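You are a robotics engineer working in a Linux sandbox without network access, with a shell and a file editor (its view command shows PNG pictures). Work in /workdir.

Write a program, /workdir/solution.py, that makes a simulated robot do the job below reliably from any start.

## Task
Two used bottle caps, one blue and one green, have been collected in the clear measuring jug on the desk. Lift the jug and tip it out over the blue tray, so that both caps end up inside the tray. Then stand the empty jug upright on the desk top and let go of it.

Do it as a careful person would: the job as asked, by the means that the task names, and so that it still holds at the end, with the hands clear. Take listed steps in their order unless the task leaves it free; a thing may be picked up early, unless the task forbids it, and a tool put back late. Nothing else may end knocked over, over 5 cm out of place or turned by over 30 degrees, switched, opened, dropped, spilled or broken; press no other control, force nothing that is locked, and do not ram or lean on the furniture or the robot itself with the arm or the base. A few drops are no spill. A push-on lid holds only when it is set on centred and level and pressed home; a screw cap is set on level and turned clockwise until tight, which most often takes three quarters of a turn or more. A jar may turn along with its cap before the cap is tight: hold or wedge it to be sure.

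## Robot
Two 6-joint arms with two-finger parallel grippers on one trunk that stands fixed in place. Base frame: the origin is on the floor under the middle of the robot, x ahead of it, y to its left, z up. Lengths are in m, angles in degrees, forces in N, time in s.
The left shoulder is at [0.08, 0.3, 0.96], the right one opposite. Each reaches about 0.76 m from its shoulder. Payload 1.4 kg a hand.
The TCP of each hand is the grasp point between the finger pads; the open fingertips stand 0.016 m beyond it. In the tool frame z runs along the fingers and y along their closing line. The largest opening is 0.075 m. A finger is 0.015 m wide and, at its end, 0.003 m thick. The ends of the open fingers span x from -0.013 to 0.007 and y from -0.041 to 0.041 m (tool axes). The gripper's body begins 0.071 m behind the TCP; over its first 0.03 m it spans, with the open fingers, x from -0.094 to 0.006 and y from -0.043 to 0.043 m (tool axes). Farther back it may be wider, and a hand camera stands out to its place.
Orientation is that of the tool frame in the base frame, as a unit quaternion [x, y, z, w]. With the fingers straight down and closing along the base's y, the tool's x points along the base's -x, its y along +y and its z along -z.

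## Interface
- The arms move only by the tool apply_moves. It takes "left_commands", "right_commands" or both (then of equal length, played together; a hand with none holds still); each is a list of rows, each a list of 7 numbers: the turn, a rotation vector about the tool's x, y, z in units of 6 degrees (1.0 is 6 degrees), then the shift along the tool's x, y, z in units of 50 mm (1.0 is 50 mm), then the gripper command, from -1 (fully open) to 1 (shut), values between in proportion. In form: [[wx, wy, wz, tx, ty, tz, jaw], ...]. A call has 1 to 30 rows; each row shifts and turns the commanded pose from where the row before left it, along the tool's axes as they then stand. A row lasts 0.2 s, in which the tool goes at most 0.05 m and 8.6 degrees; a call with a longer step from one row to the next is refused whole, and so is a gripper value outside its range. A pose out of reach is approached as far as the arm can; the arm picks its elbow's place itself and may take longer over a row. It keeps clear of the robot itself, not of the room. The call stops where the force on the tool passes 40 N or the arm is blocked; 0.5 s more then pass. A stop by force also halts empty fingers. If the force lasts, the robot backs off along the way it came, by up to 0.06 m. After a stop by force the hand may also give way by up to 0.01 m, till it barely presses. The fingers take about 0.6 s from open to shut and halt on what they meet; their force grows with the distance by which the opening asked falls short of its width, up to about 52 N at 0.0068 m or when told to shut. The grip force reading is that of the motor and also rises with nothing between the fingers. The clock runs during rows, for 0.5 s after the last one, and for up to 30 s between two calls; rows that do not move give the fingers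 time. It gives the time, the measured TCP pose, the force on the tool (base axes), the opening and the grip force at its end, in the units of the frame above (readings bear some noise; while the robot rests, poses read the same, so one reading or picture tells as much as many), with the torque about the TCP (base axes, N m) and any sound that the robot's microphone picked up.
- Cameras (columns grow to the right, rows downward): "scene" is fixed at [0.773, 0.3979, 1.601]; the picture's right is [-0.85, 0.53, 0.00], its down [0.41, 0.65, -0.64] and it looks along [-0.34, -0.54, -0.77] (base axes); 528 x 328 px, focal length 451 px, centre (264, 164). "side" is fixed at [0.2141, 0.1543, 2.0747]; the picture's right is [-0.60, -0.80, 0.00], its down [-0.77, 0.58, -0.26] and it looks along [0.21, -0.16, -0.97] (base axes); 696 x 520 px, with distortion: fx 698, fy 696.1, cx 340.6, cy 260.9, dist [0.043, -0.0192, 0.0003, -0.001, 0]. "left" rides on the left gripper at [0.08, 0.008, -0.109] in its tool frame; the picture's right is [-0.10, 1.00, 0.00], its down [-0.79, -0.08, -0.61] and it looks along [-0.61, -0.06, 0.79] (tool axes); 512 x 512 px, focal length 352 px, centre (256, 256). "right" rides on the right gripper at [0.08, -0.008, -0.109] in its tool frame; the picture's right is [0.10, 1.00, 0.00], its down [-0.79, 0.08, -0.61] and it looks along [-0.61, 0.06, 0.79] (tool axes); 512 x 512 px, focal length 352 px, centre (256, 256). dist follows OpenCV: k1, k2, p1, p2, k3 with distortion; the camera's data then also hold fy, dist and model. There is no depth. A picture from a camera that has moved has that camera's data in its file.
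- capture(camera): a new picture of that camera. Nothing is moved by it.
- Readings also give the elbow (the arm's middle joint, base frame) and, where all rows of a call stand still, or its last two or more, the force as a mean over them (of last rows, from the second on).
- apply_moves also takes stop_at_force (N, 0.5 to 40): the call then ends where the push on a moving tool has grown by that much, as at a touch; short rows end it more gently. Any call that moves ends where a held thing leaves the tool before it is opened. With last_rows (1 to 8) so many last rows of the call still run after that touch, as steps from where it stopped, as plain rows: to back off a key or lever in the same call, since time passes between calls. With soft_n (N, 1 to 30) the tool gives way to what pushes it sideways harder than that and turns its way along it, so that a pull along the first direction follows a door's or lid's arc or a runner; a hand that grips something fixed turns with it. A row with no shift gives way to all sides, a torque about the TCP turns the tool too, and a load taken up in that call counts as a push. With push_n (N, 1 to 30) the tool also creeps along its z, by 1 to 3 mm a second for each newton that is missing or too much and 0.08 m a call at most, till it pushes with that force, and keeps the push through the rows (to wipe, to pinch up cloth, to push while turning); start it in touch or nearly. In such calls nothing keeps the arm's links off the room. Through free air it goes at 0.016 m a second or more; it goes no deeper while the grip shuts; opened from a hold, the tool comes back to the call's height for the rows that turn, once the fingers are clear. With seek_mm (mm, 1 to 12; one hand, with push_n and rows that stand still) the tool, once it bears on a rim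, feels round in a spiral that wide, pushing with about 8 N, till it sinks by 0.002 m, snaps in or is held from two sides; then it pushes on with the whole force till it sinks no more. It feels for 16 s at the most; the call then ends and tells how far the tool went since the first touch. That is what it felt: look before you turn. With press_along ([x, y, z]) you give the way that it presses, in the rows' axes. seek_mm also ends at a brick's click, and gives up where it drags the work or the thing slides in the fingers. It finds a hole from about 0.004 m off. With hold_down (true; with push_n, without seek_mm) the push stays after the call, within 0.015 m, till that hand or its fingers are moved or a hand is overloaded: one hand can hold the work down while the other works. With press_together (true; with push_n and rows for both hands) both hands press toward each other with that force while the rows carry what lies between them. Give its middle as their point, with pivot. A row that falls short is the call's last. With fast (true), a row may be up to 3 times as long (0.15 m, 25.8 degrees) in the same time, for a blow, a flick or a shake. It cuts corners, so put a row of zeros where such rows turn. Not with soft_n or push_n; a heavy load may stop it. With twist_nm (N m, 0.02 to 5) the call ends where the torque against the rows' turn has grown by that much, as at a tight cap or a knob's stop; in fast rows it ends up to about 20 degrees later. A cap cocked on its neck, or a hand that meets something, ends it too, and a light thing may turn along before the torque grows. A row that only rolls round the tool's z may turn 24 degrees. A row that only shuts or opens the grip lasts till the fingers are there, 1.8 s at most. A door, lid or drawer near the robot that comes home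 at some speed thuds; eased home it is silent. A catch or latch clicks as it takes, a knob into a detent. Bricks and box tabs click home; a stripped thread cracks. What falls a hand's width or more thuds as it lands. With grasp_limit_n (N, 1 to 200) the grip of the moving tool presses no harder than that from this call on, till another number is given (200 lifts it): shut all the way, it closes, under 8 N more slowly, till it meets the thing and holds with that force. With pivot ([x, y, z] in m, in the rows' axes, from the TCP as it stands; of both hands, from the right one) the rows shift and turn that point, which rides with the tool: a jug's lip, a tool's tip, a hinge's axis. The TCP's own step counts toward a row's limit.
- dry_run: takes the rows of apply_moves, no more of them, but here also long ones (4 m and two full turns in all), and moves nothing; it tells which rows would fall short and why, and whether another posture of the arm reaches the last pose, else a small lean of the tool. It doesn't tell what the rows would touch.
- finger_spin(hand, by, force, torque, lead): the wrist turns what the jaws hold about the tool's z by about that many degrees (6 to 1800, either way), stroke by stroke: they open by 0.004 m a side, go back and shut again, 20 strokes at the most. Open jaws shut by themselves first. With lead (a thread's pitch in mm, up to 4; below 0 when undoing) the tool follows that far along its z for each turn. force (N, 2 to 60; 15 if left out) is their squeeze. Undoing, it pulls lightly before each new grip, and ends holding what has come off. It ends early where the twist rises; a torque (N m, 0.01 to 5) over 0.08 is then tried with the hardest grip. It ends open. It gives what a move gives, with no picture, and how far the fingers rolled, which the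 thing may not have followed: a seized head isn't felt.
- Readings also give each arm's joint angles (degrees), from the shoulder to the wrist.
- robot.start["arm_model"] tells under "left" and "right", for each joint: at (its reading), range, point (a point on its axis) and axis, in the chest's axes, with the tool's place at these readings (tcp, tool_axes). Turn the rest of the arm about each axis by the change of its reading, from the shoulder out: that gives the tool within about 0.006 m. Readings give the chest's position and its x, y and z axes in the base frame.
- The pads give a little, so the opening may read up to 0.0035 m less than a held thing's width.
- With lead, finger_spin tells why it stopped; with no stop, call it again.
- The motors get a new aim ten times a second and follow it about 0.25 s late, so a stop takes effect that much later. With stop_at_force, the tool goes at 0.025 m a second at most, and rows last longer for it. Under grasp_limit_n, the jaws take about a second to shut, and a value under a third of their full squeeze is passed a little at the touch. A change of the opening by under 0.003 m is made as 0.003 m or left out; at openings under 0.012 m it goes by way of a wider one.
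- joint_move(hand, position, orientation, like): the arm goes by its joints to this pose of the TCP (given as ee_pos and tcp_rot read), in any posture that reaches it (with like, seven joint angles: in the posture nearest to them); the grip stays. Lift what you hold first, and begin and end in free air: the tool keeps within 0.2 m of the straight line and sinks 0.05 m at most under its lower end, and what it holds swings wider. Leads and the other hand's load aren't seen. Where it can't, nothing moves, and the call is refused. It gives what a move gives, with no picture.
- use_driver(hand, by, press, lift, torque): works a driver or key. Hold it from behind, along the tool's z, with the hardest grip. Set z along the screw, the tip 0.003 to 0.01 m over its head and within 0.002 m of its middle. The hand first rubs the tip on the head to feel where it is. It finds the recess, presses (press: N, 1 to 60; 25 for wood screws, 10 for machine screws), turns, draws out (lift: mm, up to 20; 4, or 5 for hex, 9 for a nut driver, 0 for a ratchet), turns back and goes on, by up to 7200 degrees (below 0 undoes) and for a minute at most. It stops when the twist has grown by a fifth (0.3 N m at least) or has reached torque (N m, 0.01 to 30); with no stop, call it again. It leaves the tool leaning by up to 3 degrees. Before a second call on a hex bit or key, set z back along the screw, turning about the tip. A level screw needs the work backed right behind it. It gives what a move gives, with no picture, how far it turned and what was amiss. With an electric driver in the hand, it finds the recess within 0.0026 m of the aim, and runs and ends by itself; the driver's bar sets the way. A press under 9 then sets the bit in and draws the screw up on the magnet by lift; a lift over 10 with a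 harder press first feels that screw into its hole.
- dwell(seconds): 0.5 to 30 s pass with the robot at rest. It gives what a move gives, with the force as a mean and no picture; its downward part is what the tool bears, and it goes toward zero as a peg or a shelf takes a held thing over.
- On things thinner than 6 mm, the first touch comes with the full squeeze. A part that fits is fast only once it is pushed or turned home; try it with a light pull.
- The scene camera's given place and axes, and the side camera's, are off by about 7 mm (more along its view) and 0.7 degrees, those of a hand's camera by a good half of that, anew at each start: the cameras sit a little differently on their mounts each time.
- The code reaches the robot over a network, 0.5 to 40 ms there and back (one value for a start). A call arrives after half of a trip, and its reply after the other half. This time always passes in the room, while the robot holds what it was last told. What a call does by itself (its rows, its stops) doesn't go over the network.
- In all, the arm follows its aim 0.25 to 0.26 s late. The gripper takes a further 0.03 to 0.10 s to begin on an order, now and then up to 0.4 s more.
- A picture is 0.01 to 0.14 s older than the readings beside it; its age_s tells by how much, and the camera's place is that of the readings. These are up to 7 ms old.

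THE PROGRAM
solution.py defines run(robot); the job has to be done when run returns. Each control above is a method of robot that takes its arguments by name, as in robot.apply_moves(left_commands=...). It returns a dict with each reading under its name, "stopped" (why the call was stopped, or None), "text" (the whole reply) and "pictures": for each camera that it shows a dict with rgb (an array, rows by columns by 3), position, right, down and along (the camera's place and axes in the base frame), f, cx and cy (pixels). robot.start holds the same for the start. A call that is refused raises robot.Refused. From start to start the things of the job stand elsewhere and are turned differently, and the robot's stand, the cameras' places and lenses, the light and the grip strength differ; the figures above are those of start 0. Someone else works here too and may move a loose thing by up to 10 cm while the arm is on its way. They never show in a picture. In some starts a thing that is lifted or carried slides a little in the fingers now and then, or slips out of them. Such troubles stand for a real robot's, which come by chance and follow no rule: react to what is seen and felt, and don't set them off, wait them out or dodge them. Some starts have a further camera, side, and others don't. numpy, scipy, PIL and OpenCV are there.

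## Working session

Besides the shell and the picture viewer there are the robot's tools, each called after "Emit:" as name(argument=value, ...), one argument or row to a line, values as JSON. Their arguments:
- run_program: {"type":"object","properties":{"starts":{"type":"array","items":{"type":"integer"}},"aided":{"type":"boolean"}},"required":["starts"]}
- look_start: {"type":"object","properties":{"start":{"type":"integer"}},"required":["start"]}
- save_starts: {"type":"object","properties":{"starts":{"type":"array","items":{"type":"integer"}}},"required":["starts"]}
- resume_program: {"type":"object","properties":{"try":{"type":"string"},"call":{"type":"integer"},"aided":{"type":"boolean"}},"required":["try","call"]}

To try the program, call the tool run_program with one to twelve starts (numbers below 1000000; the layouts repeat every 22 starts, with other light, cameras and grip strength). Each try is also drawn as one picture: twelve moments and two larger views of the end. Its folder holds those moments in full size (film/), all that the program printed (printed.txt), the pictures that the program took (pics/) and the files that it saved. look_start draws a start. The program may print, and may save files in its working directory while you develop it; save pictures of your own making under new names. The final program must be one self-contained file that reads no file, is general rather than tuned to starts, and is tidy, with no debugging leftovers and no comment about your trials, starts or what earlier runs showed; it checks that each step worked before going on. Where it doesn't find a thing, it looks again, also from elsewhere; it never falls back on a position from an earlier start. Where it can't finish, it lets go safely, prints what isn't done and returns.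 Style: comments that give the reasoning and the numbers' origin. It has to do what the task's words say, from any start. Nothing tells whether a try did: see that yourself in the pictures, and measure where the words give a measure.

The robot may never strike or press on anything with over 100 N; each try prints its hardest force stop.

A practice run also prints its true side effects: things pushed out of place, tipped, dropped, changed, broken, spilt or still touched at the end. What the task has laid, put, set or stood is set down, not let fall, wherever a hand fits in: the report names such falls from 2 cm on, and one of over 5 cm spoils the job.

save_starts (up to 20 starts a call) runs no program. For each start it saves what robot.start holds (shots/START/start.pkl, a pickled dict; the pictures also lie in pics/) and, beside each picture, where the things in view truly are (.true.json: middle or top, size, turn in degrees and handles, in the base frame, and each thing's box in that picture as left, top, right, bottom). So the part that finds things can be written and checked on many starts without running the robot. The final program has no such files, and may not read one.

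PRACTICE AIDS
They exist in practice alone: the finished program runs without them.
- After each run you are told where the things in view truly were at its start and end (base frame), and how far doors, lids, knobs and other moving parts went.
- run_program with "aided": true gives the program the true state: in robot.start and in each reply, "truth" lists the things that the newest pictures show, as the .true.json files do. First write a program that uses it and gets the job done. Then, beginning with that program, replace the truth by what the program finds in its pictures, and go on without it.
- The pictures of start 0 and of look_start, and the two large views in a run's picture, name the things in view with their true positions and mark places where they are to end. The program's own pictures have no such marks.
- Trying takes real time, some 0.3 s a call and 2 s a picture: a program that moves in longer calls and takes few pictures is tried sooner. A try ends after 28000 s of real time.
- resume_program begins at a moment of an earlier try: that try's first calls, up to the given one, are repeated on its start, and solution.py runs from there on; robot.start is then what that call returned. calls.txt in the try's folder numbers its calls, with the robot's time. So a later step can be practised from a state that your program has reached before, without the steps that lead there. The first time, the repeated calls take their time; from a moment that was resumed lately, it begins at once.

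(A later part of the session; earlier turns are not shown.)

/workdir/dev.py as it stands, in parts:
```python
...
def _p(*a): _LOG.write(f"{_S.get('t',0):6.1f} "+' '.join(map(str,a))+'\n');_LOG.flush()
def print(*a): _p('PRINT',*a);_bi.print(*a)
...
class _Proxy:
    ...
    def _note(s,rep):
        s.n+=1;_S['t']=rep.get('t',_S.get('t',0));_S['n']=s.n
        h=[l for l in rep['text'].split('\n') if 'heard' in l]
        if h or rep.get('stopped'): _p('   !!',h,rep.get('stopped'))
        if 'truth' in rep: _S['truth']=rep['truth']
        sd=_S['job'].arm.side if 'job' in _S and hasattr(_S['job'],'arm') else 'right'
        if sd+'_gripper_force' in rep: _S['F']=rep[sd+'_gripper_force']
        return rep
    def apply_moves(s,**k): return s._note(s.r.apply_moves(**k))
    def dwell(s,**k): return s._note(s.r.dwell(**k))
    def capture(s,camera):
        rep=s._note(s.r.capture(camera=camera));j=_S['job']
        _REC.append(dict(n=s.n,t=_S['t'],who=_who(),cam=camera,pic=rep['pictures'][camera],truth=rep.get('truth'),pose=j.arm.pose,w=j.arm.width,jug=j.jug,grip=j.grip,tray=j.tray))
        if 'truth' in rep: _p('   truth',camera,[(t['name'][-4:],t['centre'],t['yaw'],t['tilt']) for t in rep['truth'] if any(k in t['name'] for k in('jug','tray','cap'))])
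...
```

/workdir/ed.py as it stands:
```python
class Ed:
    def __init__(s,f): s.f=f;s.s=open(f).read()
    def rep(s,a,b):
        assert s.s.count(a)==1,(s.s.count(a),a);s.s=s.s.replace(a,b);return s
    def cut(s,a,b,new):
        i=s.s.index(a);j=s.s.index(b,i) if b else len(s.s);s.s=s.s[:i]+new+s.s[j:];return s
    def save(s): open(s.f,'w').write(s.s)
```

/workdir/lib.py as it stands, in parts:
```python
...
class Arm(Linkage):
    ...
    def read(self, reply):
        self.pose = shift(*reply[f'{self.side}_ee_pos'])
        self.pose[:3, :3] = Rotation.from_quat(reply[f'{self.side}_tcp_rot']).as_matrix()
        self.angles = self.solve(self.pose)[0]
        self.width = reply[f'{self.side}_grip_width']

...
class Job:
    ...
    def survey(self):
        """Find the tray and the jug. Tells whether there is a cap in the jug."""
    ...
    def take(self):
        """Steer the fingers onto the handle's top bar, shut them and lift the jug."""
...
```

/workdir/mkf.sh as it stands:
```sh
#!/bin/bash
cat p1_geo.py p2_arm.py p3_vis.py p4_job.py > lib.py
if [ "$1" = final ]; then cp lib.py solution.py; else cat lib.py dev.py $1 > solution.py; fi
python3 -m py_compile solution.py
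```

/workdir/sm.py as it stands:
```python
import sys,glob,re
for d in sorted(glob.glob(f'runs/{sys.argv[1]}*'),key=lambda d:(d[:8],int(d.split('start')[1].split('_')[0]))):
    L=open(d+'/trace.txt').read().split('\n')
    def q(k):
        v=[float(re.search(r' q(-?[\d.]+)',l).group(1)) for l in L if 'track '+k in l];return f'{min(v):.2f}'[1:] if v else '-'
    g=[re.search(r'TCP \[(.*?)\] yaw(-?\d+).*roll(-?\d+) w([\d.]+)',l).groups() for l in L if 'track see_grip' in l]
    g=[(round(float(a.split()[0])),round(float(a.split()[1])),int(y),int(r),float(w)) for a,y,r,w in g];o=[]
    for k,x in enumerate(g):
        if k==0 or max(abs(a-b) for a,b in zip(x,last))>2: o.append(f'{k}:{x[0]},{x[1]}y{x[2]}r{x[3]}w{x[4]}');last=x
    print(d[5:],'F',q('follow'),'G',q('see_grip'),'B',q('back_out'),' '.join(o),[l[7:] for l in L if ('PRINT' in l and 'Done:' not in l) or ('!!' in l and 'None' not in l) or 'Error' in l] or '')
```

```bash
cd /workdir; python3 sm.py 035 | cut -c1-260; cat > tr.sh <<'E'
#!/bin/bash
grep -E "${2:-move|PRINT|!!|see_grip}" runs/$1*/trace.txt | sed -E 's/ sag \[[^]]*\]//; s/<work//; s/<let_go//; s/<run//; s/ +/ /g; s/track see_grip<[a-z_<]*/G/; s/move //' | cut -c1-150
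E
chmod +x tr.sh; ./tr.sh 035_start104 | sed -n 12,62p
```

```text
035_start101 F .67 G .66 B .57 0:74,-2y82r100w12.2 2:75,-2y79r98w11.8 4:74,-3y74r94w10.6 
035_start102 F .63 G .77 B .69 0:73,-3y84r100w12.4 
035_start103 F .61 G .62 B .67 0:72,-4y81r97w11.5 1:83,-6y77r119w13.6 3:82,-8y73r118w12.3 5:76,-5y80r100w11.9 9:75,-5y77r97w11.2 ['PRINT Setback: the jug no longer sits square in the fingers.']
035_start104 F .58 G .57 B .39 0:73,-3y83r100w12.3 1:78,-15y82r132w14.2 2:81,-12y79r129w14.1 3:85,-9y74r130w13.0 5:73,-2y82r100w12.5 7:74,-3y77r96w11.4 10:72,-1y84r100w12.6 11:72,-2y81r97w11.8 15:73,-2y82r100w12.5 16:77,-2y79r106w13.4 17:80,0y75r102w12.6 18:75
035_start105 F .64 G .71 B .66 0:73,-3y82r99w12.3 1:73,-2y78r97w11.5 6:73,-4y74r94w10.5 
035_start106 F .67 G .71 B .73 0:74,-3y82r100w12.2 
035_start107 F .46 G .52 B .48 0:74,-4y82r100w12.1 1:77,-16y80r130w13.9 2:78,-11y78r128w13.9 3:84,-6y78r127w13.9 4:84,-9y75r126w12.7 5:74,-4y82r100w12.1 9:74,-4y75r96w10.9 11:72,-6y71r94w10.5 ['PRINT Setback: the jug no longer sits square in the fingers.']
035_start108 F .64 G .65 B .42 0:73,-4y82r100w12.2 1:78,-4y77r107w13.1 4:80,-8y73r105w11.5 6:78,-11y71r103w10.9 
035_start109 F .58 G .75 B .72 0:73,-3y82r100w12.3 3:73,-4y73r95w10.5 4:71,-11y70r89w9.5 
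035_start110 F .63 G .70 B .69 0:73,-4y81r99w12.2 
035_start111 F .62 G .68 B .67 0:74,-4y82r100w12.2 
035_start310 F .51 G .59 B .81 0:73,-4y81r100w12.0 1:73,-4y78r97w11.6 3:72,-5y70r92w10.0 6:90,-16y75r142w10.4 
 37.0 #23 carry<take r [ 683.6 -138.1 1015.6] err [ 0.5 0.5 -1. ] [0.4 0.1 0.1] m26 w14.2 F50.5
 37.0 G q0.62 [ 728.7 -203.3 877.5] h-94 l57.0 TCP [ 78.2 -15.1 137. ] yaw82 pit12 roll132 w14.2
 37.0 PRINT Setback: the jug no longer sits square in the fingers.
 42.8 #25 carry<set_down r [ 667.9 -142.8 1050.3] err [-1.4 0.5 1.7] [-0. 0.4 0. ] m36 w14.1 F49.7
 42.8 G q0.57 [ 675.7 -179.6 900.4] h-92 l44.8 TCP [ 80.6 -11.8 133.5] yaw79 pit5 roll129 w14.1
 48.5 #27 carry<set_down r [ 674.6 -145.5 1016.5] err [-0.8 0.2 -3.6] [ 0.6 -0.2 -0.5] m12 w13.0 F49.8
 48.5 G q0.72 [ 690. -118.6 859.2] h-87 l24.0 TCP [ 85.3 -8.8 131.3] yaw74 pit6 roll130 w13.0
 54.3 #29 carry<set_down r [ 680.6 -147.9 987. ] err [ 1.4 -0.2 -3.3] [-0.5 -0.3 -3.8] m-2 w12.8 F50.0
 54.3 G q0.74 [702.6 -96.4 837.2] h-91 l14.4 TCP [ 85. -8.7 131.3] yaw74 pit6 roll130 w12.8
 56.6 #31 carry<land<set_down r [ 683.8 -144.7 956.5] err [0.7 1.6 5.4] [-0.7 0.3 -2.9] m-2 w12.8 F50.2
 57.6 #32 carry<land<set_down r [ 683.8 -144.7 948.5] err [ 1.6 -0.7 9.8] [-1.4 0.7 -1.8] m-2 w12.8 F50.2
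 58.5 #33 carry<land<set_down r [ 683.8 -144.7 940.5] err [ 0.4 0.6 15.9] [-1.8 0.8 -1.3] m-2 w12.8 F50.1
 62.5 #35 rock_upright<set_down r [ 693. -172.8 927.6] err [ 1.1 0.2 -0.9] [ 0.3 0.1 -0.2] m14 w21.8 F0.0
 66.7 #38 back_out r [ 663.1 -176.3 926.4] err [ 0.6 -0.2 -1. ] [ 0.2 0.1 -0.3] m9 w40.8 F0.1
 68.8 #39 back_out r [ 561. -161.2 986.8] err [1.2 1.6 6. ] [-0.7 0.3 -0. ] m18 w40.8 F0.0
 71.5 #42 travel<look_at<survey r [ 589. -112.6 981. ] err [-2.9 -0.7 -4.2] [ 0.7 -0. -0.2] m22 w74.9 F0.2
 72.9 #44 travel<look_at<survey r [648.7 -96.5 981. ] err [-0.8 0.6 -1.4] [-0.1 0.2 0.2] m15 w74.9 F0.1
 77.3 #46 take r [ 599.6 -138. 974.1] err [5.1 0.2 3.8] [ 0. -0.2 -0.3] m13 w74.9 F0.0
 80.1 #48 take r [ 647.2 -167.3 942.6] err [-1.2 -2.5 0.7] [-0.4 -0.1 0.1] m14 w40.8 F0.0
 82.5 #50 take r [ 668.5 -175.2 932.2] err [-0.7 0.8 0.7] [-0.3 0. 0.4] m12 w40.8 F0.0
 84.5 #52 take r [ 662.7 -173.6 929.5] err [-0.4 1.1 -2.4] [ 0.2 0.3 -0. ] m10 w40.8 F0.0
 86.9 #54 take r [ 678.6 -172. 932.2] err [ 0.6 -0.8 1.9] [-0.4 0.2 -0.1] m13 w40.8 F0.0
 89.6 #56 take r [ 697.6 -174.7 931.8] err [-0.2 -0.3 0.7] [-0.1 0.1 -0. ] m14 w40.8 F0.1
 92.1 G q0.81 [708.7 -90.3 803.2] h-86 l7.8 TCP [ 73.3 -2.1 134.7] yaw82 pit-0 roll100 w12.5
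 97.5 #60 carry<take r [ 697.3 -172.2 964.5] err [ -0.3 0.4 -23.9] [ 3.6 -0.9 -2. ] m14 w12.5 F50.6
 98.9 #61 carry<take r [ 688. -180.4 1014.4] err [ 0.2 -1. -1. ] [ 0.6 -0.1 -0.1] m24 w11.8 F50.5
 98.9 G q0.74 [ 697.8 -159.1 861.8] h-88 l20.9 TCP [ 73.9 -2.1 134.6] yaw80 pit-2 roll98 w11.8
 105.7 !! [] stopped in row 5 (right hand): the arm was blocked; the commanded pose is now the measured one
 105.7 #63 carry<take r [ 684.6 -183.9 1045.4] err [ 0.6 -0.1 -14.5] [ 2.2 1.8 -0.2] m22 w11.8 F50.0
 105.7 PRINT Setback: a stopped in row 5 (right hand): the arm was blocked.
 107.0 #64 carry<set_down r [ 658.2 -232.2 1045.4] err [ 0.7 -1.7 -11.9] [ 1.3 0.9 -0.2] m18 w11.4 F49.9
 107.0 G q0.77 [ 670.6 -282.5 888.5] h-89 l47.7 TCP [ 74.2 -2.7 134.1] yaw77 pit-3 roll96 w11.4
 113.2 #66 carry<set_down r [ 661.1 -229.9 1014.2] err [0.5 2.4 0.2] [-0.3 0.2 -0.7] m11 w11.2 F50.3
 113.2 G q0.72 [ 680.8 -212.2 863.1] h-90 l24.0 TCP [ 73.4 -2.8 134.6] yaw77 pit-3 roll96 w11.2
 116.1 #68 carry<set_down r [ 668.5 -222. 944.1] err [ 2.1 1. -0.8] [ 0.1 0.1 -0.4] m8 w11.2 F50.0
 116.1 G q0.81 [ 683.8 -136.6 816.4] h-87 l8.0 TCP [ 72.8 -2.6 134.5] yaw77 pit-3 roll96 w11.2
 118.6 #70 carry<land<set_down r [ 670.4 -220.1 929.3] err [2.6 1.1 1.2] [-0. 0. 0.2] m7 w11.2 F50.2
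 119.7 #71 carry<land<set_down r [ 670.4 -220.1 921.3] err [ 3.4 -0.1 7. ] [-1.2 0.2 0.2] m6 w11.2 F50.5
 123.9 #74 back_out r [ 646.6 -225.2 925.6] err [ 5. -0.2 9.2] [-1.6 0.3 0.3] m4 w41.3 F0.1
 126.1 #75 back_out r [ 542.3 -217.3 983.7] err [-2.6 -0.3 3. ] [-1.3 0.2 -0.1] m25 w41.3 F0.0
 128.6 #78 travel<look_at<survey r [ 566.7 -156.1 981. ] err [-7.8 -0.4 -4.6] [ 1. -0.2 -0.4] m22 w75.0 F0.1
 130.0 #80 travel<look_at<survey r [ 626.2 -145.6 981. ] err [-0.9 -0.4 3.6] [-0.3 0. -0. ] m22 w75.0 F0.0
 134.8 #82 take r [ 572. -196.6 980.2] err [ 5.6 0.4 -3.2] [0.2 0. 0.1] m20 w75.0 F0.1
 137.7 #84 take r [ 628. -219.8 941.9] err [2.9 0.2 2.2] [-0.3 -0.1 0.3] m16 w41.0 F0.1
 140.2 #86 take r [ 649.3 -225.4 930.3] err [4.5 1.3 1.7] [-0.1 0.2 -0.3] m6 w41.0 F0.1
 142.4 #88 take r [ 643. -222.9 928.2] err [ 0.6 -0.2 -2.8] [ 0.4 -0.1 0.2] m4 w41.0 F0.1
 145.0 #90 take r [ 658.6 -221.3 932.8] err [ 0.4 -0.9 1.7] [-0.5 -0.3 -0.1] m7 w41.0 F0.0
 147.5 #92 take r [ 677.1 -221.6 931.7] err [0.2 0.2 1.9] [-0.2 0.1 -0. ] m11 w41.0 F0.1
 150.3 G q0.81 [ 690.1 -140. 801. ] h-87 l7.9 TCP [ 71.8 -1.1 134.7] yaw84 pit0 roll100 w12.6
 156.3 #96 carry<take r [ 677.6 -218.7 964.2] err [ -1.7 1.1 -22.8] [ 3.4 -0.5 -1.2] m15 w12.6 F49.6
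 157.9 #97 carry<take r [ 667.5 -224.9 1013.6] err [-2.8 -1.8 -4.8] [ 0.9 0.2 -0.4] m21 w11.8 F50.5
```

View /workdir/runs/035_start104/film.png

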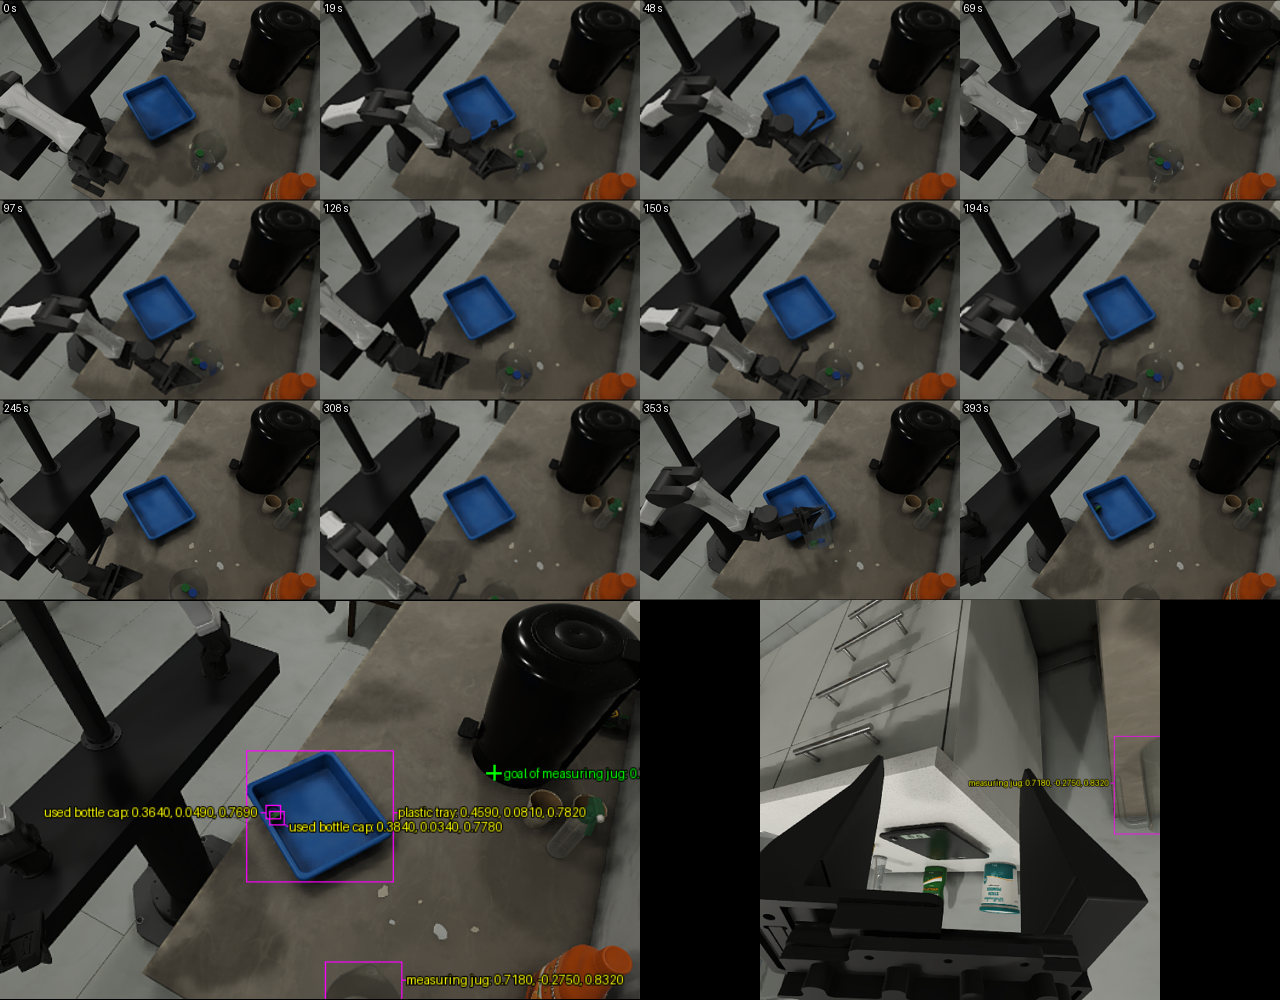

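```bash
cd /workdir && grep -E "move|PRINT|!!|track" runs/035_start104/trace.txt | sed -E 's/<work//; s/<let_go//; s/<run//; s/ +/ /g; s/move //' | cut -c1-190 | sed -n 1,26p; grep -E "move carry|!!" runs/035_start104/trace.txt | sed -E 's/<work//; s/<let_go//; s/<run//; s/ +/ /g; s/move //' | cut -c1-190 | sed -n 9,13p; for d in runs/02[67]_* runs/03[0125]_*; do grep -m1 see_grip $d/trace.txt | python3 -c "
import sys,re
l=sys.stdin.read();m=re.search(r'\[(.*?)\] h(\S+) l(\S+)',l);print('${d##*start}:%.0f/%s'%(float(m.group(1).split()[2])-760,m.group(3)),end=' ')"; done
```

```text
 2.8 #1 travel<park l [ 289.5 460.5 1040.1] err [-0.3 -0.1 2.9] [-0. -0.6 0. ] sag [ 0. 0.2 0.2 -0. -0. -0. ] m35 w75.0 F0.0
 7.1 #4 travel<look_at<survey r [ 585.5 -103.1 981. ] err [-0.5 1.2 -2.9] [ 0.4 -0.1 -0.2] sag [-0.1 -0.1 0.1 -0.1 0.1 0.1] m22 w75.0 F0.1
 8.6 #6 travel<look_at<survey r [645.1 -85.6 981. ] err [-1.1 -0.6 -3.6] [0.2 0.1 0. ] sag [-0. -0. -0.8 0.5 -0.1 0.1] m14 w75.0 F0.1
 8.6 track locate<survey q0.71 [740.9 -34. 802.2] h-92 l7.3 d [3.1 2.5 5.5] [-12.8 -3. 22.9] TCP [ 39.8 -78. 187.4] yaw109 pit52 roll96 w75.0 [4.5 2. 0. ]
 8.6 track locate<survey q0.36 [741.8 -33.9 800.2] h-77 l7.3 d [3.7 1.6 5.1] [-12.6 -1.2 22.1] TCP [ 18.8 -86.1 189.5] yaw95 pit52 roll96 w75.0 [4.5 2. 0. ]
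 8.6 track locate<survey q0.29 [752.5 -30.7 780.1] h-63 l6.0 d [ 3.5 -1.3 0.7] [-3.4 0. 7.6] TCP [ -6.4 -101.9 208.2] yaw81 pit50 roll96 w75.0 [4.5 2. 0. ]
 13.7 #8 take r [590.2 -98.9 988.8] err [2.8 1. 4.7] [-0.2 -0.2 -0.2] sag [-0.1 -0. 0.4 -0.7 0.1 0.3] m13 w75.0 F0.2
 13.7 track follow<take q0.70 [728.4 -33.3 815.9] h-91 l8.0 d [0.5 0.6 0.9] [-12.5 -0.6 12.8] TCP [ 49.4 -114.8 196. ] yaw103 pit28 roll99 w75.0 [4.5 2. 0. ]
 16.6 #10 take r [ 642.5 -117.9 946.3] err [-1.9 -0.8 -1.6] [0.1 0. 0.1] sag [-0. 0. -0.2 -0.4 -0. 0.2] m13 w41.0 F0.1
 16.6 track follow<take q0.67 [714.4 -44.4 809.6] h-90 l7.5 d [-0.2 -0.6 1. ] [-12.3 -9.8 -5.3] TCP [ 62.7 -59.3 147.6] yaw97 pit10 roll101 w41.0 
 19.2 #12 take r [ 665.1 -132.1 933.4] err [-0.9 0.8 2. ] [-0.5 0.1 0.5] sag [-0.1 0. -0.3 -0.1 0.1 -0.1] m14 w41.0 F0.1
 19.2 track follow<take q0.80 [707.6 -40.8 807.8] h-89 l8.1 d [0.1 0.9 0.4] [-6.3 1.7 -3. ] TCP [ 77.3 -30.1 139.5] yaw84 pit-0 roll100 w41.0 
 21.3 #14 take r [ 658.8 -130.6 930.3] err [ 0.4 0.6 -1.3] [-0. 0.2 0.1] sag [-0.1 -0.2 -0. -0. -0. -0.1] m12 w41.0 F0.1
 21.3 track follow<take q0.78 [704.8 -39.7 809.1] h-89 l8.2 d [0. 0. 0.6] [-2.1 1. 1.3] TCP [ 77.3 -33.9 132.2] yaw84 pit-0 roll100 w41.0 
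 23.9 #16 take r [ 674.7 -129.8 933.5] err [-0.1 -0.7 0.9] [-0.4 -0.5 -0. ] sag [-0.2 -0.2 -0. 0.3 0.6 0. ] m14 w41.0 F0.0
 23.9 track follow<take q0.85 [706.8 -43. 806.3] h-89 l8.0 d [-0. -0.1 -0.4] [ 1.6 -3. -2.7] TCP [ 74.5 -19.3 138.5] yaw84 pit-0 roll100 w41.0 
 26.5 #18 take r [ 693.2 -132.6 932.5] err [-0.8 -0.1 -1.1] [0.2 0.1 0. ] sag [-0.2 -0.2 -0.3 0.4 0.5 -0.1] m14 w41.0 F0.0
 26.5 track follow<take q0.76 [707.2 -43.9 804.5] h-89 l7.9 d [-0.2 0. 0. ] [ 0.9 -0.9 -1.7] TCP [ 76.2 -2.6 135.6] yaw84 pit-0 roll100 w41.0 
 29.3 track see_grip<check_hold<take q0.81 [705.6 -46.7 804.7] h-87 l7.9 TCP [ 73.1 -2.9 134.7] yaw83 pit0 roll100 w12.3
 35.6 #22 carry<take r [ 692.1 -129.6 965.7] err [ 0.3 -0.6 -24.2] [ 3.4 -0.6 -2.7] sag [-0. -1.1 -0.5 -1.5 0.1 0.7] m14 w12.3 F50.1
 37.0 #23 carry<take r [ 683.6 -138.1 1015.6] err [ 0.5 0.5 -1. ] [0.4 0.1 0.1] sag [-0.1 -1.1 -0.4 -1.8 0.2 0.5] m26 w14.2 F50.5
 37.0 track see_grip<check_hold<take q0.62 [ 728.7 -203.3 877.5] h-94 l57.0 TCP [ 78.2 -15.1 137. ] yaw82 pit12 roll132 w14.2
 37.0 PRINT Setback: the jug no longer sits square in the fingers.
 42.8 #25 carry<set_down r [ 667.9 -142.8 1050.3] err [-1.4 0.5 1.7] [-0. 0.4 0. ] sag [-0. -0.8 -0.6 -1.9 -0.2 0.5] m36 w14.1 F49.7
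 42.8 track see_grip<set_down q0.57 [ 675.7 -179.6 900.4] h-92 l44.8 TCP [ 80.6 -11.8 133.5] yaw79 pit5 roll129 w14.1
 48.5 #27 carry<set_down r [ 674.6 -145.5 1016.5] err [-0.8 0.2 -3.6] [ 0.6 -0.2 -0.5] sag [-0.1 -0.7 -0.9 -2.2 -0.1 0.6] m12 w13.0 F49.8
 97.5 #60 carry<take r [ 697.3 -172.2 964.5] err [ -0.3 0.4 -23.9] [ 3.6 -0.9 -2. ] sag [-0. -0.9 -0.5 -1.5 -0.1 0.7] m14 w12.5 F50.6
 98.9 #61 carry<take r [ 688. -180.4 1014.4] err [ 0.2 -1. -1. ] [ 0.6 -0.1 -0.1] sag [-0. -0.8 -0.6 -2. 0.1 0.6] m24 w11.8 F50.5
 105.7 !! [] stopped in row 5 (right hand): the arm was blocked; the commanded pose is now the measured one
 105.7 #63 carry<take r [ 684.6 -183.9 1045.4] err [ 0.6 -0.1 -14.5] [ 2.2 1.8 -0.2] sag [0. 0. 0. 0. 0. 0.] m22 w11.8 F50.0
 107.0 #64 carry<set_down r [ 658.2 -232.2 1045.4] err [ 0.7 -1.7 -11.9] [ 1.3 0.9 -0.2] sag [ 0.1 -0.7 -0.2 -0.6 0.1 0. ] m18 w11.4 F49.9
68:-7/3.2 69:14/1.0 70:10/1.8 71:9/2.2 72:14/2.5 73:32/6.5 74:-9/4.7 75:2/3.4 76:0/2.1 77:-20/6.3 78:-1/1.8 79:11/1.8 70:9/0.2 71:8/2.1 75:0/2.6 80:8/5.3 81:0/2.2 82:46/8.1 83:12/1.6 84:22/4.0 85:-1/2.0 86:25/4.7 87:-11/3.8 88:3/1.8 44:3/1.5 45:-14/4.6 46:-8/3.9 47:15/3.2 52:-8/5.1 53:-0/2.0 54:-0/2.5 55:-21/4.9 100:-1/2.2 89:-13/6.2 90:-8/4.1 91:13/1.1 92:8/0.5 93:7/2.6 94:14/2.1 95:32/6.8 96:-9/4.0 97:-0/2.1 98:-0/1.8 99:-21/5.6 112:-7/3.1 134:-9/4.4 156:-4/4.5 178:-9/4.7 200:-8/4.2 222:-8/3.9 244:-7/4.2 266:-7/3.3 101:10/2.1 102:5/1.3 103:-0/2.2 104:45/7.9 105:11/0.8 106:21/4.3 107:-2/1.5 108:25/4.6 109:-14/4.1 110:4/2.4 111:-15/5.1 310:-8/4.0 
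```

```bash
cd /workdir && python3 - <<'E'
from ed import Ed
e=Ed('dev.py')
e.rep('''    def apply_moves(s,**k): return s._note(s.r.apply_moves(**k))
''','''    def apply_moves(s,**k):
        rep=s._note(s.r.apply_moves(**k))
        if rep.get('stopped'): _p('ROWS',[[round(x,3) for x in r] for v in k.values() for r in v],repr(rep['text']))
        return rep
''')
e.save()
E
cat > x6.py <<'E'

# ---- practice only: one extra lift and set-down first
_wk=Job.work
def _work(s):
    try: s.survey();s.take()
    except Setback as e: print('pre',e)
    return _wk(s)
Job.work=_work
E
./mkf.sh x6.py; ./tr.sh 035_start109 | sed -n 9,24p
```

```text
 27.2 #18 take r [679.3 -74.5 883.3] err [0.5 0.1 1. ] [-0.1 0.3 0. ] m20 w40.9 F0.0
 30.1 G q0.81 [672.2 -7.8 746.4] h-87 l4.1 TCP [ 73.1 -3.3 135.5] yaw82 pit-1 roll100 w12.3
 32.7 #22 carry<take r [679.2 -71.9 919.4] err [ -2.8 -3.2 -22. ] [ 3.1 -0.4 -2. ] m19 w12.3 F58.8
 34.1 #23 carry<take r [683.9 -68.3 969.9] err [-1.6 -0.8 -4. ] [ 0.5 -0.1 -0.8] m33 w12.3 F59.5
 34.1 G q0.76 [675.9 -74.6 812.1] h-87 l30.7 TCP [ 73.4 -3.6 135.4] yaw82 pit-1 roll100 w12.3
 36.9 #25 carry<take r [ 685.4 -67.1 1000.7] err [-2. 1. -1.9] [0.2 0.5 0. ] m31 w12.3 F59.1
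 36.9 G q0.81 [ 680.4 -139.9 864.4] h-83 l57.6 TCP [ 74. -3.6 134.3] yaw82 pit-0 roll100 w12.3
 41.2 #27 carry<pour r [ 429.8 -251.2 1011.9] err [ 0.1 1. 11.9] [-1.5 -1. -0.6] m13 w10.5 F59.0
 41.2 G q0.79 [ 431.5 -307.6 882.5] h-56 l50.0 TCP [ 73.3 -4.2 133.7] yaw73 pit-3 roll95 w10.5
 56.6 #32 carry<pour r [ 429.1 -251.5 1011. ] err [ 0. -0.7 -12.6] [2.4 2.4 0.9] m-1 w9.8 F58.6
 59.5 #33 carry<set_down r [ 704.3 -135.9 999.7] err [ -1.9 0.6 -14.1] [ 0.4 1. -0.6] m24 w9.5 F58.6
 59.5 G q0.75 [ 705.8 -198.4 847. ] h-78 l52.6 TCP [ 70.9 -11.2 134.3] yaw70 pit-2 roll89 w9.5
 66.2 #35 carry<set_down r [ 695.5 -134.6 968.2] err [ 1.9 1.2 -4.5] [ 0.6 0.4 -1. ] m23 w9.5 F59.0
 66.2 G q0.76 [ 700.4 -140.6 811.7] h-87 l30.5 TCP [ 70.4 -11.4 134.5] yaw70 pit-1 roll89 w9.5
 69.5 #37 carry<set_down r [ 691.4 -136.3 898.7] err [ 0.2 -0.4 -6.5] [ 0.8 -0. -0.9] m28 w9.5 F58.8
 69.5 G q0.76 [691.7 -73.9 753.5] h-89 l5.2 TCP [ 70.2 -11.4 134.6] yaw70 pit-1 roll89 w9.5
```

Emit:
run_program(
  starts=[104,109,95],
  aided=true,
)

```text
start 104: the program ran to its end; ended at 134 s after 88 calls; force stops 0; side effects: none; picture: runs/036_start104/film.png
truly, at the start (base frame, m): measuring jug middle [0.721, -0.064, 0.833], turned -90.0 degrees; plastic tray middle [0.459, 0.081, 0.782], turned -33.0 degrees; used bottle cap middle [0.74, -0.07, 0.77], turned -90.0 degrees; used bottle cap middle [0.7, -0.03, 0.771], turned -90.0 degrees; grey desk top [0.78, 0.4, 0.76], turned -90.0 degrees; desk bin pedal middle [0.749, 0.47, 0.789], turned to -0.0 degrees (shut 0.0, open 10.0); plaster flake middle [0.659, -0.012, 0.761], turned -90.0 degrees
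truly, at the end (base frame, m): measuring jug middle [0.676, -0.16, 0.832], turned -114.0 degrees; plastic tray middle [0.459, 0.081, 0.782], turned -33.0 degrees; used bottle cap middle [0.506, 0.087, 0.769], turned -170.0 degrees; used bottle cap middle [0.341, 0.067, 0.769], turned 164.0 degrees; grey desk top [0.78, 0.4, 0.76], turned -90.0 degrees
truly, parts that move: desk bin pedal turns from 0 (shut) to 10 (open) degrees: -0 at the start, -0 to -0 on the way, -0 at the end; hand soap bottle pump slides from 0 (shut) to 13 (open) mm: -0 at the start, -0 to -0 on the way, -0 at the end
Done: both caps are in the tray and the empty jug stands on the desk.

start 109: the program ran to its end; ended at 137 s after 85 calls; force stops 0; side effects: none; picture: runs/036_start109/film.png
truly, at the start (base frame, m): measuring jug middle [0.671, -0.014, 0.833], turned -90.0 degrees; plastic tray middle [0.406, -0.121, 0.782], turned 147.0 degrees; used bottle cap middle [0.69, -0.02, 0.77], turned -90.0 degrees; used bottle cap middle [0.65, 0.02, 0.771], turned -90.0 degrees; grey desk top [0.73, 0.45, 0.76], turned -90.0 degrees; plaster flake middle [0.609, 0.038, 0.761], turned -90.0 degrees; desk bin pedal middle [0.699, 0.52, 0.789], turned to -0.0 degrees (shut 0.0, open 10.0); plaster flake middle [0.648, -0.012, 0.76], turned -13.0 degrees; pedal bin middle [0.765, 0.52, 0.916], turned -90.0 degrees; kitchen scale middle [0.64, -0.67, 0.919], turned -90.0 degrees
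truly, at the end (base frame, m): measuring jug middle [0.756, -0.101, 0.832], turned -87.0 degrees; plastic tray middle [0.406, -0.121, 0.782], turned 147.0 degrees; used bottle cap middle [0.419, -0.077, 0.769], turned -169.0 degrees; used bottle cap middle [0.336, -0.08, 0.769], turned 100.0 degrees; grey desk top [0.73, 0.45, 0.76], turned -90.0 degrees; kitchen scale tare button middle [0.554, -0.725, 0.929], slid to -0.0 (shut 0.0, open 0.002); kitchen scale middle [0.64, -0.67, 0.919], turned -90.0 degrees
truly, parts that move: desk bin pedal turns from 0 (shut) to 10 (open) degrees: -0 at the start, -0 to -0 on the way, -0 at the end; hand soap bottle pump slides from 0 (shut) to 13 (open) mm: -0 at the start, -0 to -0 on the way, -0 at the end; green spray bottle trigger turns from 0 (shut) to 20 (open) degrees: -0 at the start, -0 to -0 on the way, -0 at the end; kitchen scale tare button slides from 0 (shut) to 2 (open) mm: -0 at the start, -0 to -0 on the way, -0 at the end
Done: both caps are in the tray and the empty jug stands on the desk.

start 95: the program ran to its end; ended at 148 s after 88 calls; force stops 0; side effects: none; picture: runs/036_start95/film.png
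truly, at the start (base frame, m): measuring jug middle [0.721, 0.036, 0.833], turned -90.0 degrees; plastic tray middle [0.443, 0.114, 0.782], turned -77.0 degrees; used bottle cap middle [0.74, 0.03, 0.77], turned -90.0 degrees; used bottle cap middle [0.7, 0.07, 0.771], turned -90.0 degrees; plaster flake middle [0.659, 0.088, 0.761], turned -90.0 degrees; kitchen scale middle [0.69, -0.62, 0.919], turned -90.0 degrees
truly, at the end (base frame, m): measuring jug middle [0.703, 0.152, 0.832], turned -94.0 degrees; plastic tray middle [0.443, 0.114, 0.782], turned -77.0 degrees; used bottle cap middle [0.495, 0.233, 0.778], turned 175.0 degrees; used bottle cap middle [0.398, 0.162, 0.769], turned 176.0 degrees; kitchen scale tare button middle [0.604, -0.675, 0.929], slid to -0.0 (shut 0.0, open 0.002)
truly, parts that move: hand soap bottle pump slides from 0 (shut) to 13 (open) mm: -0 at the start, -0 to -0 on the way, -0 at the end; green spray bottle trigger turns from 0 (shut) to 20 (open) degrees: -0 at the start, -0 to -0 on the way, -0 at the end; desk bin pedal turns from 0 (shut) to 10 (open) degrees: -0 at the start, -0 to -0 on the way, -0 at the end; desk bin lid turns from 0 (shut) to 98 (open) degrees: -0 at the start, -0 to -0 on the way, -0 at the end; kitchen scale tare button slides from 0 (shut) to 2 (open) mm: -0 at the start, -0 to -0 on the way, -0 at the end
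Done: both caps are in the tray and the empty jug stands on the desk.
```

```bash
cd /workdir && ls && wc -l p1_geo.py p2_arm.py p3_vis.py p4_job.py && cat mkf.sh
```

```text
__pycache__
ba.py
ba0.py
base.py
bl.py
cg.py
cg2.py
cg3.py
cg4.py
col.py
crop.py
ct.py
dev.py
e1.py
ed.py
ft.py
ft2.py
geo.py
hd.py
hf.py
hs.py
hv.py
hv2.py
ih.py
ih2.py
iq.py
kin.py
lg.py
lib.py
lst.py
lv.py
mg.py
mk.sh
mkf.sh
mont.py
nv.py
old
old2
p1_geo.py
p2_arm.py
p3_vis.py
p4_job.py
pb.py
pf.py
pics
po.py
po2.py
rc.py
rf.py
rl.py
runs
shape.json
shots
show.py
sm.py
solution.py
start0
sv.py
t1.py
t2.py
t3.py
t4.py
t5.py
t6.py
t7.py
t8.py
tk.py
tl.py
tm.py
tr.sh
tv.py
v
vis.py
vis_old.py
x1.py
x2.py
x3.py
x4.py
x5.py
x6.py
z.py
  102 p1_geo.py
  141 p2_arm.py
  439 p3_vis.py
  393 p4_job.py
 1075 total
#!/bin/bash
cat p1_geo.py p2_arm.py p3_vis.py p4_job.py > lib.py
if [ "$1" = final ]; then cp lib.py solution.py; else cat lib.py dev.py $1 > solution.py; fi
python3 -m py_compile solution.py
```

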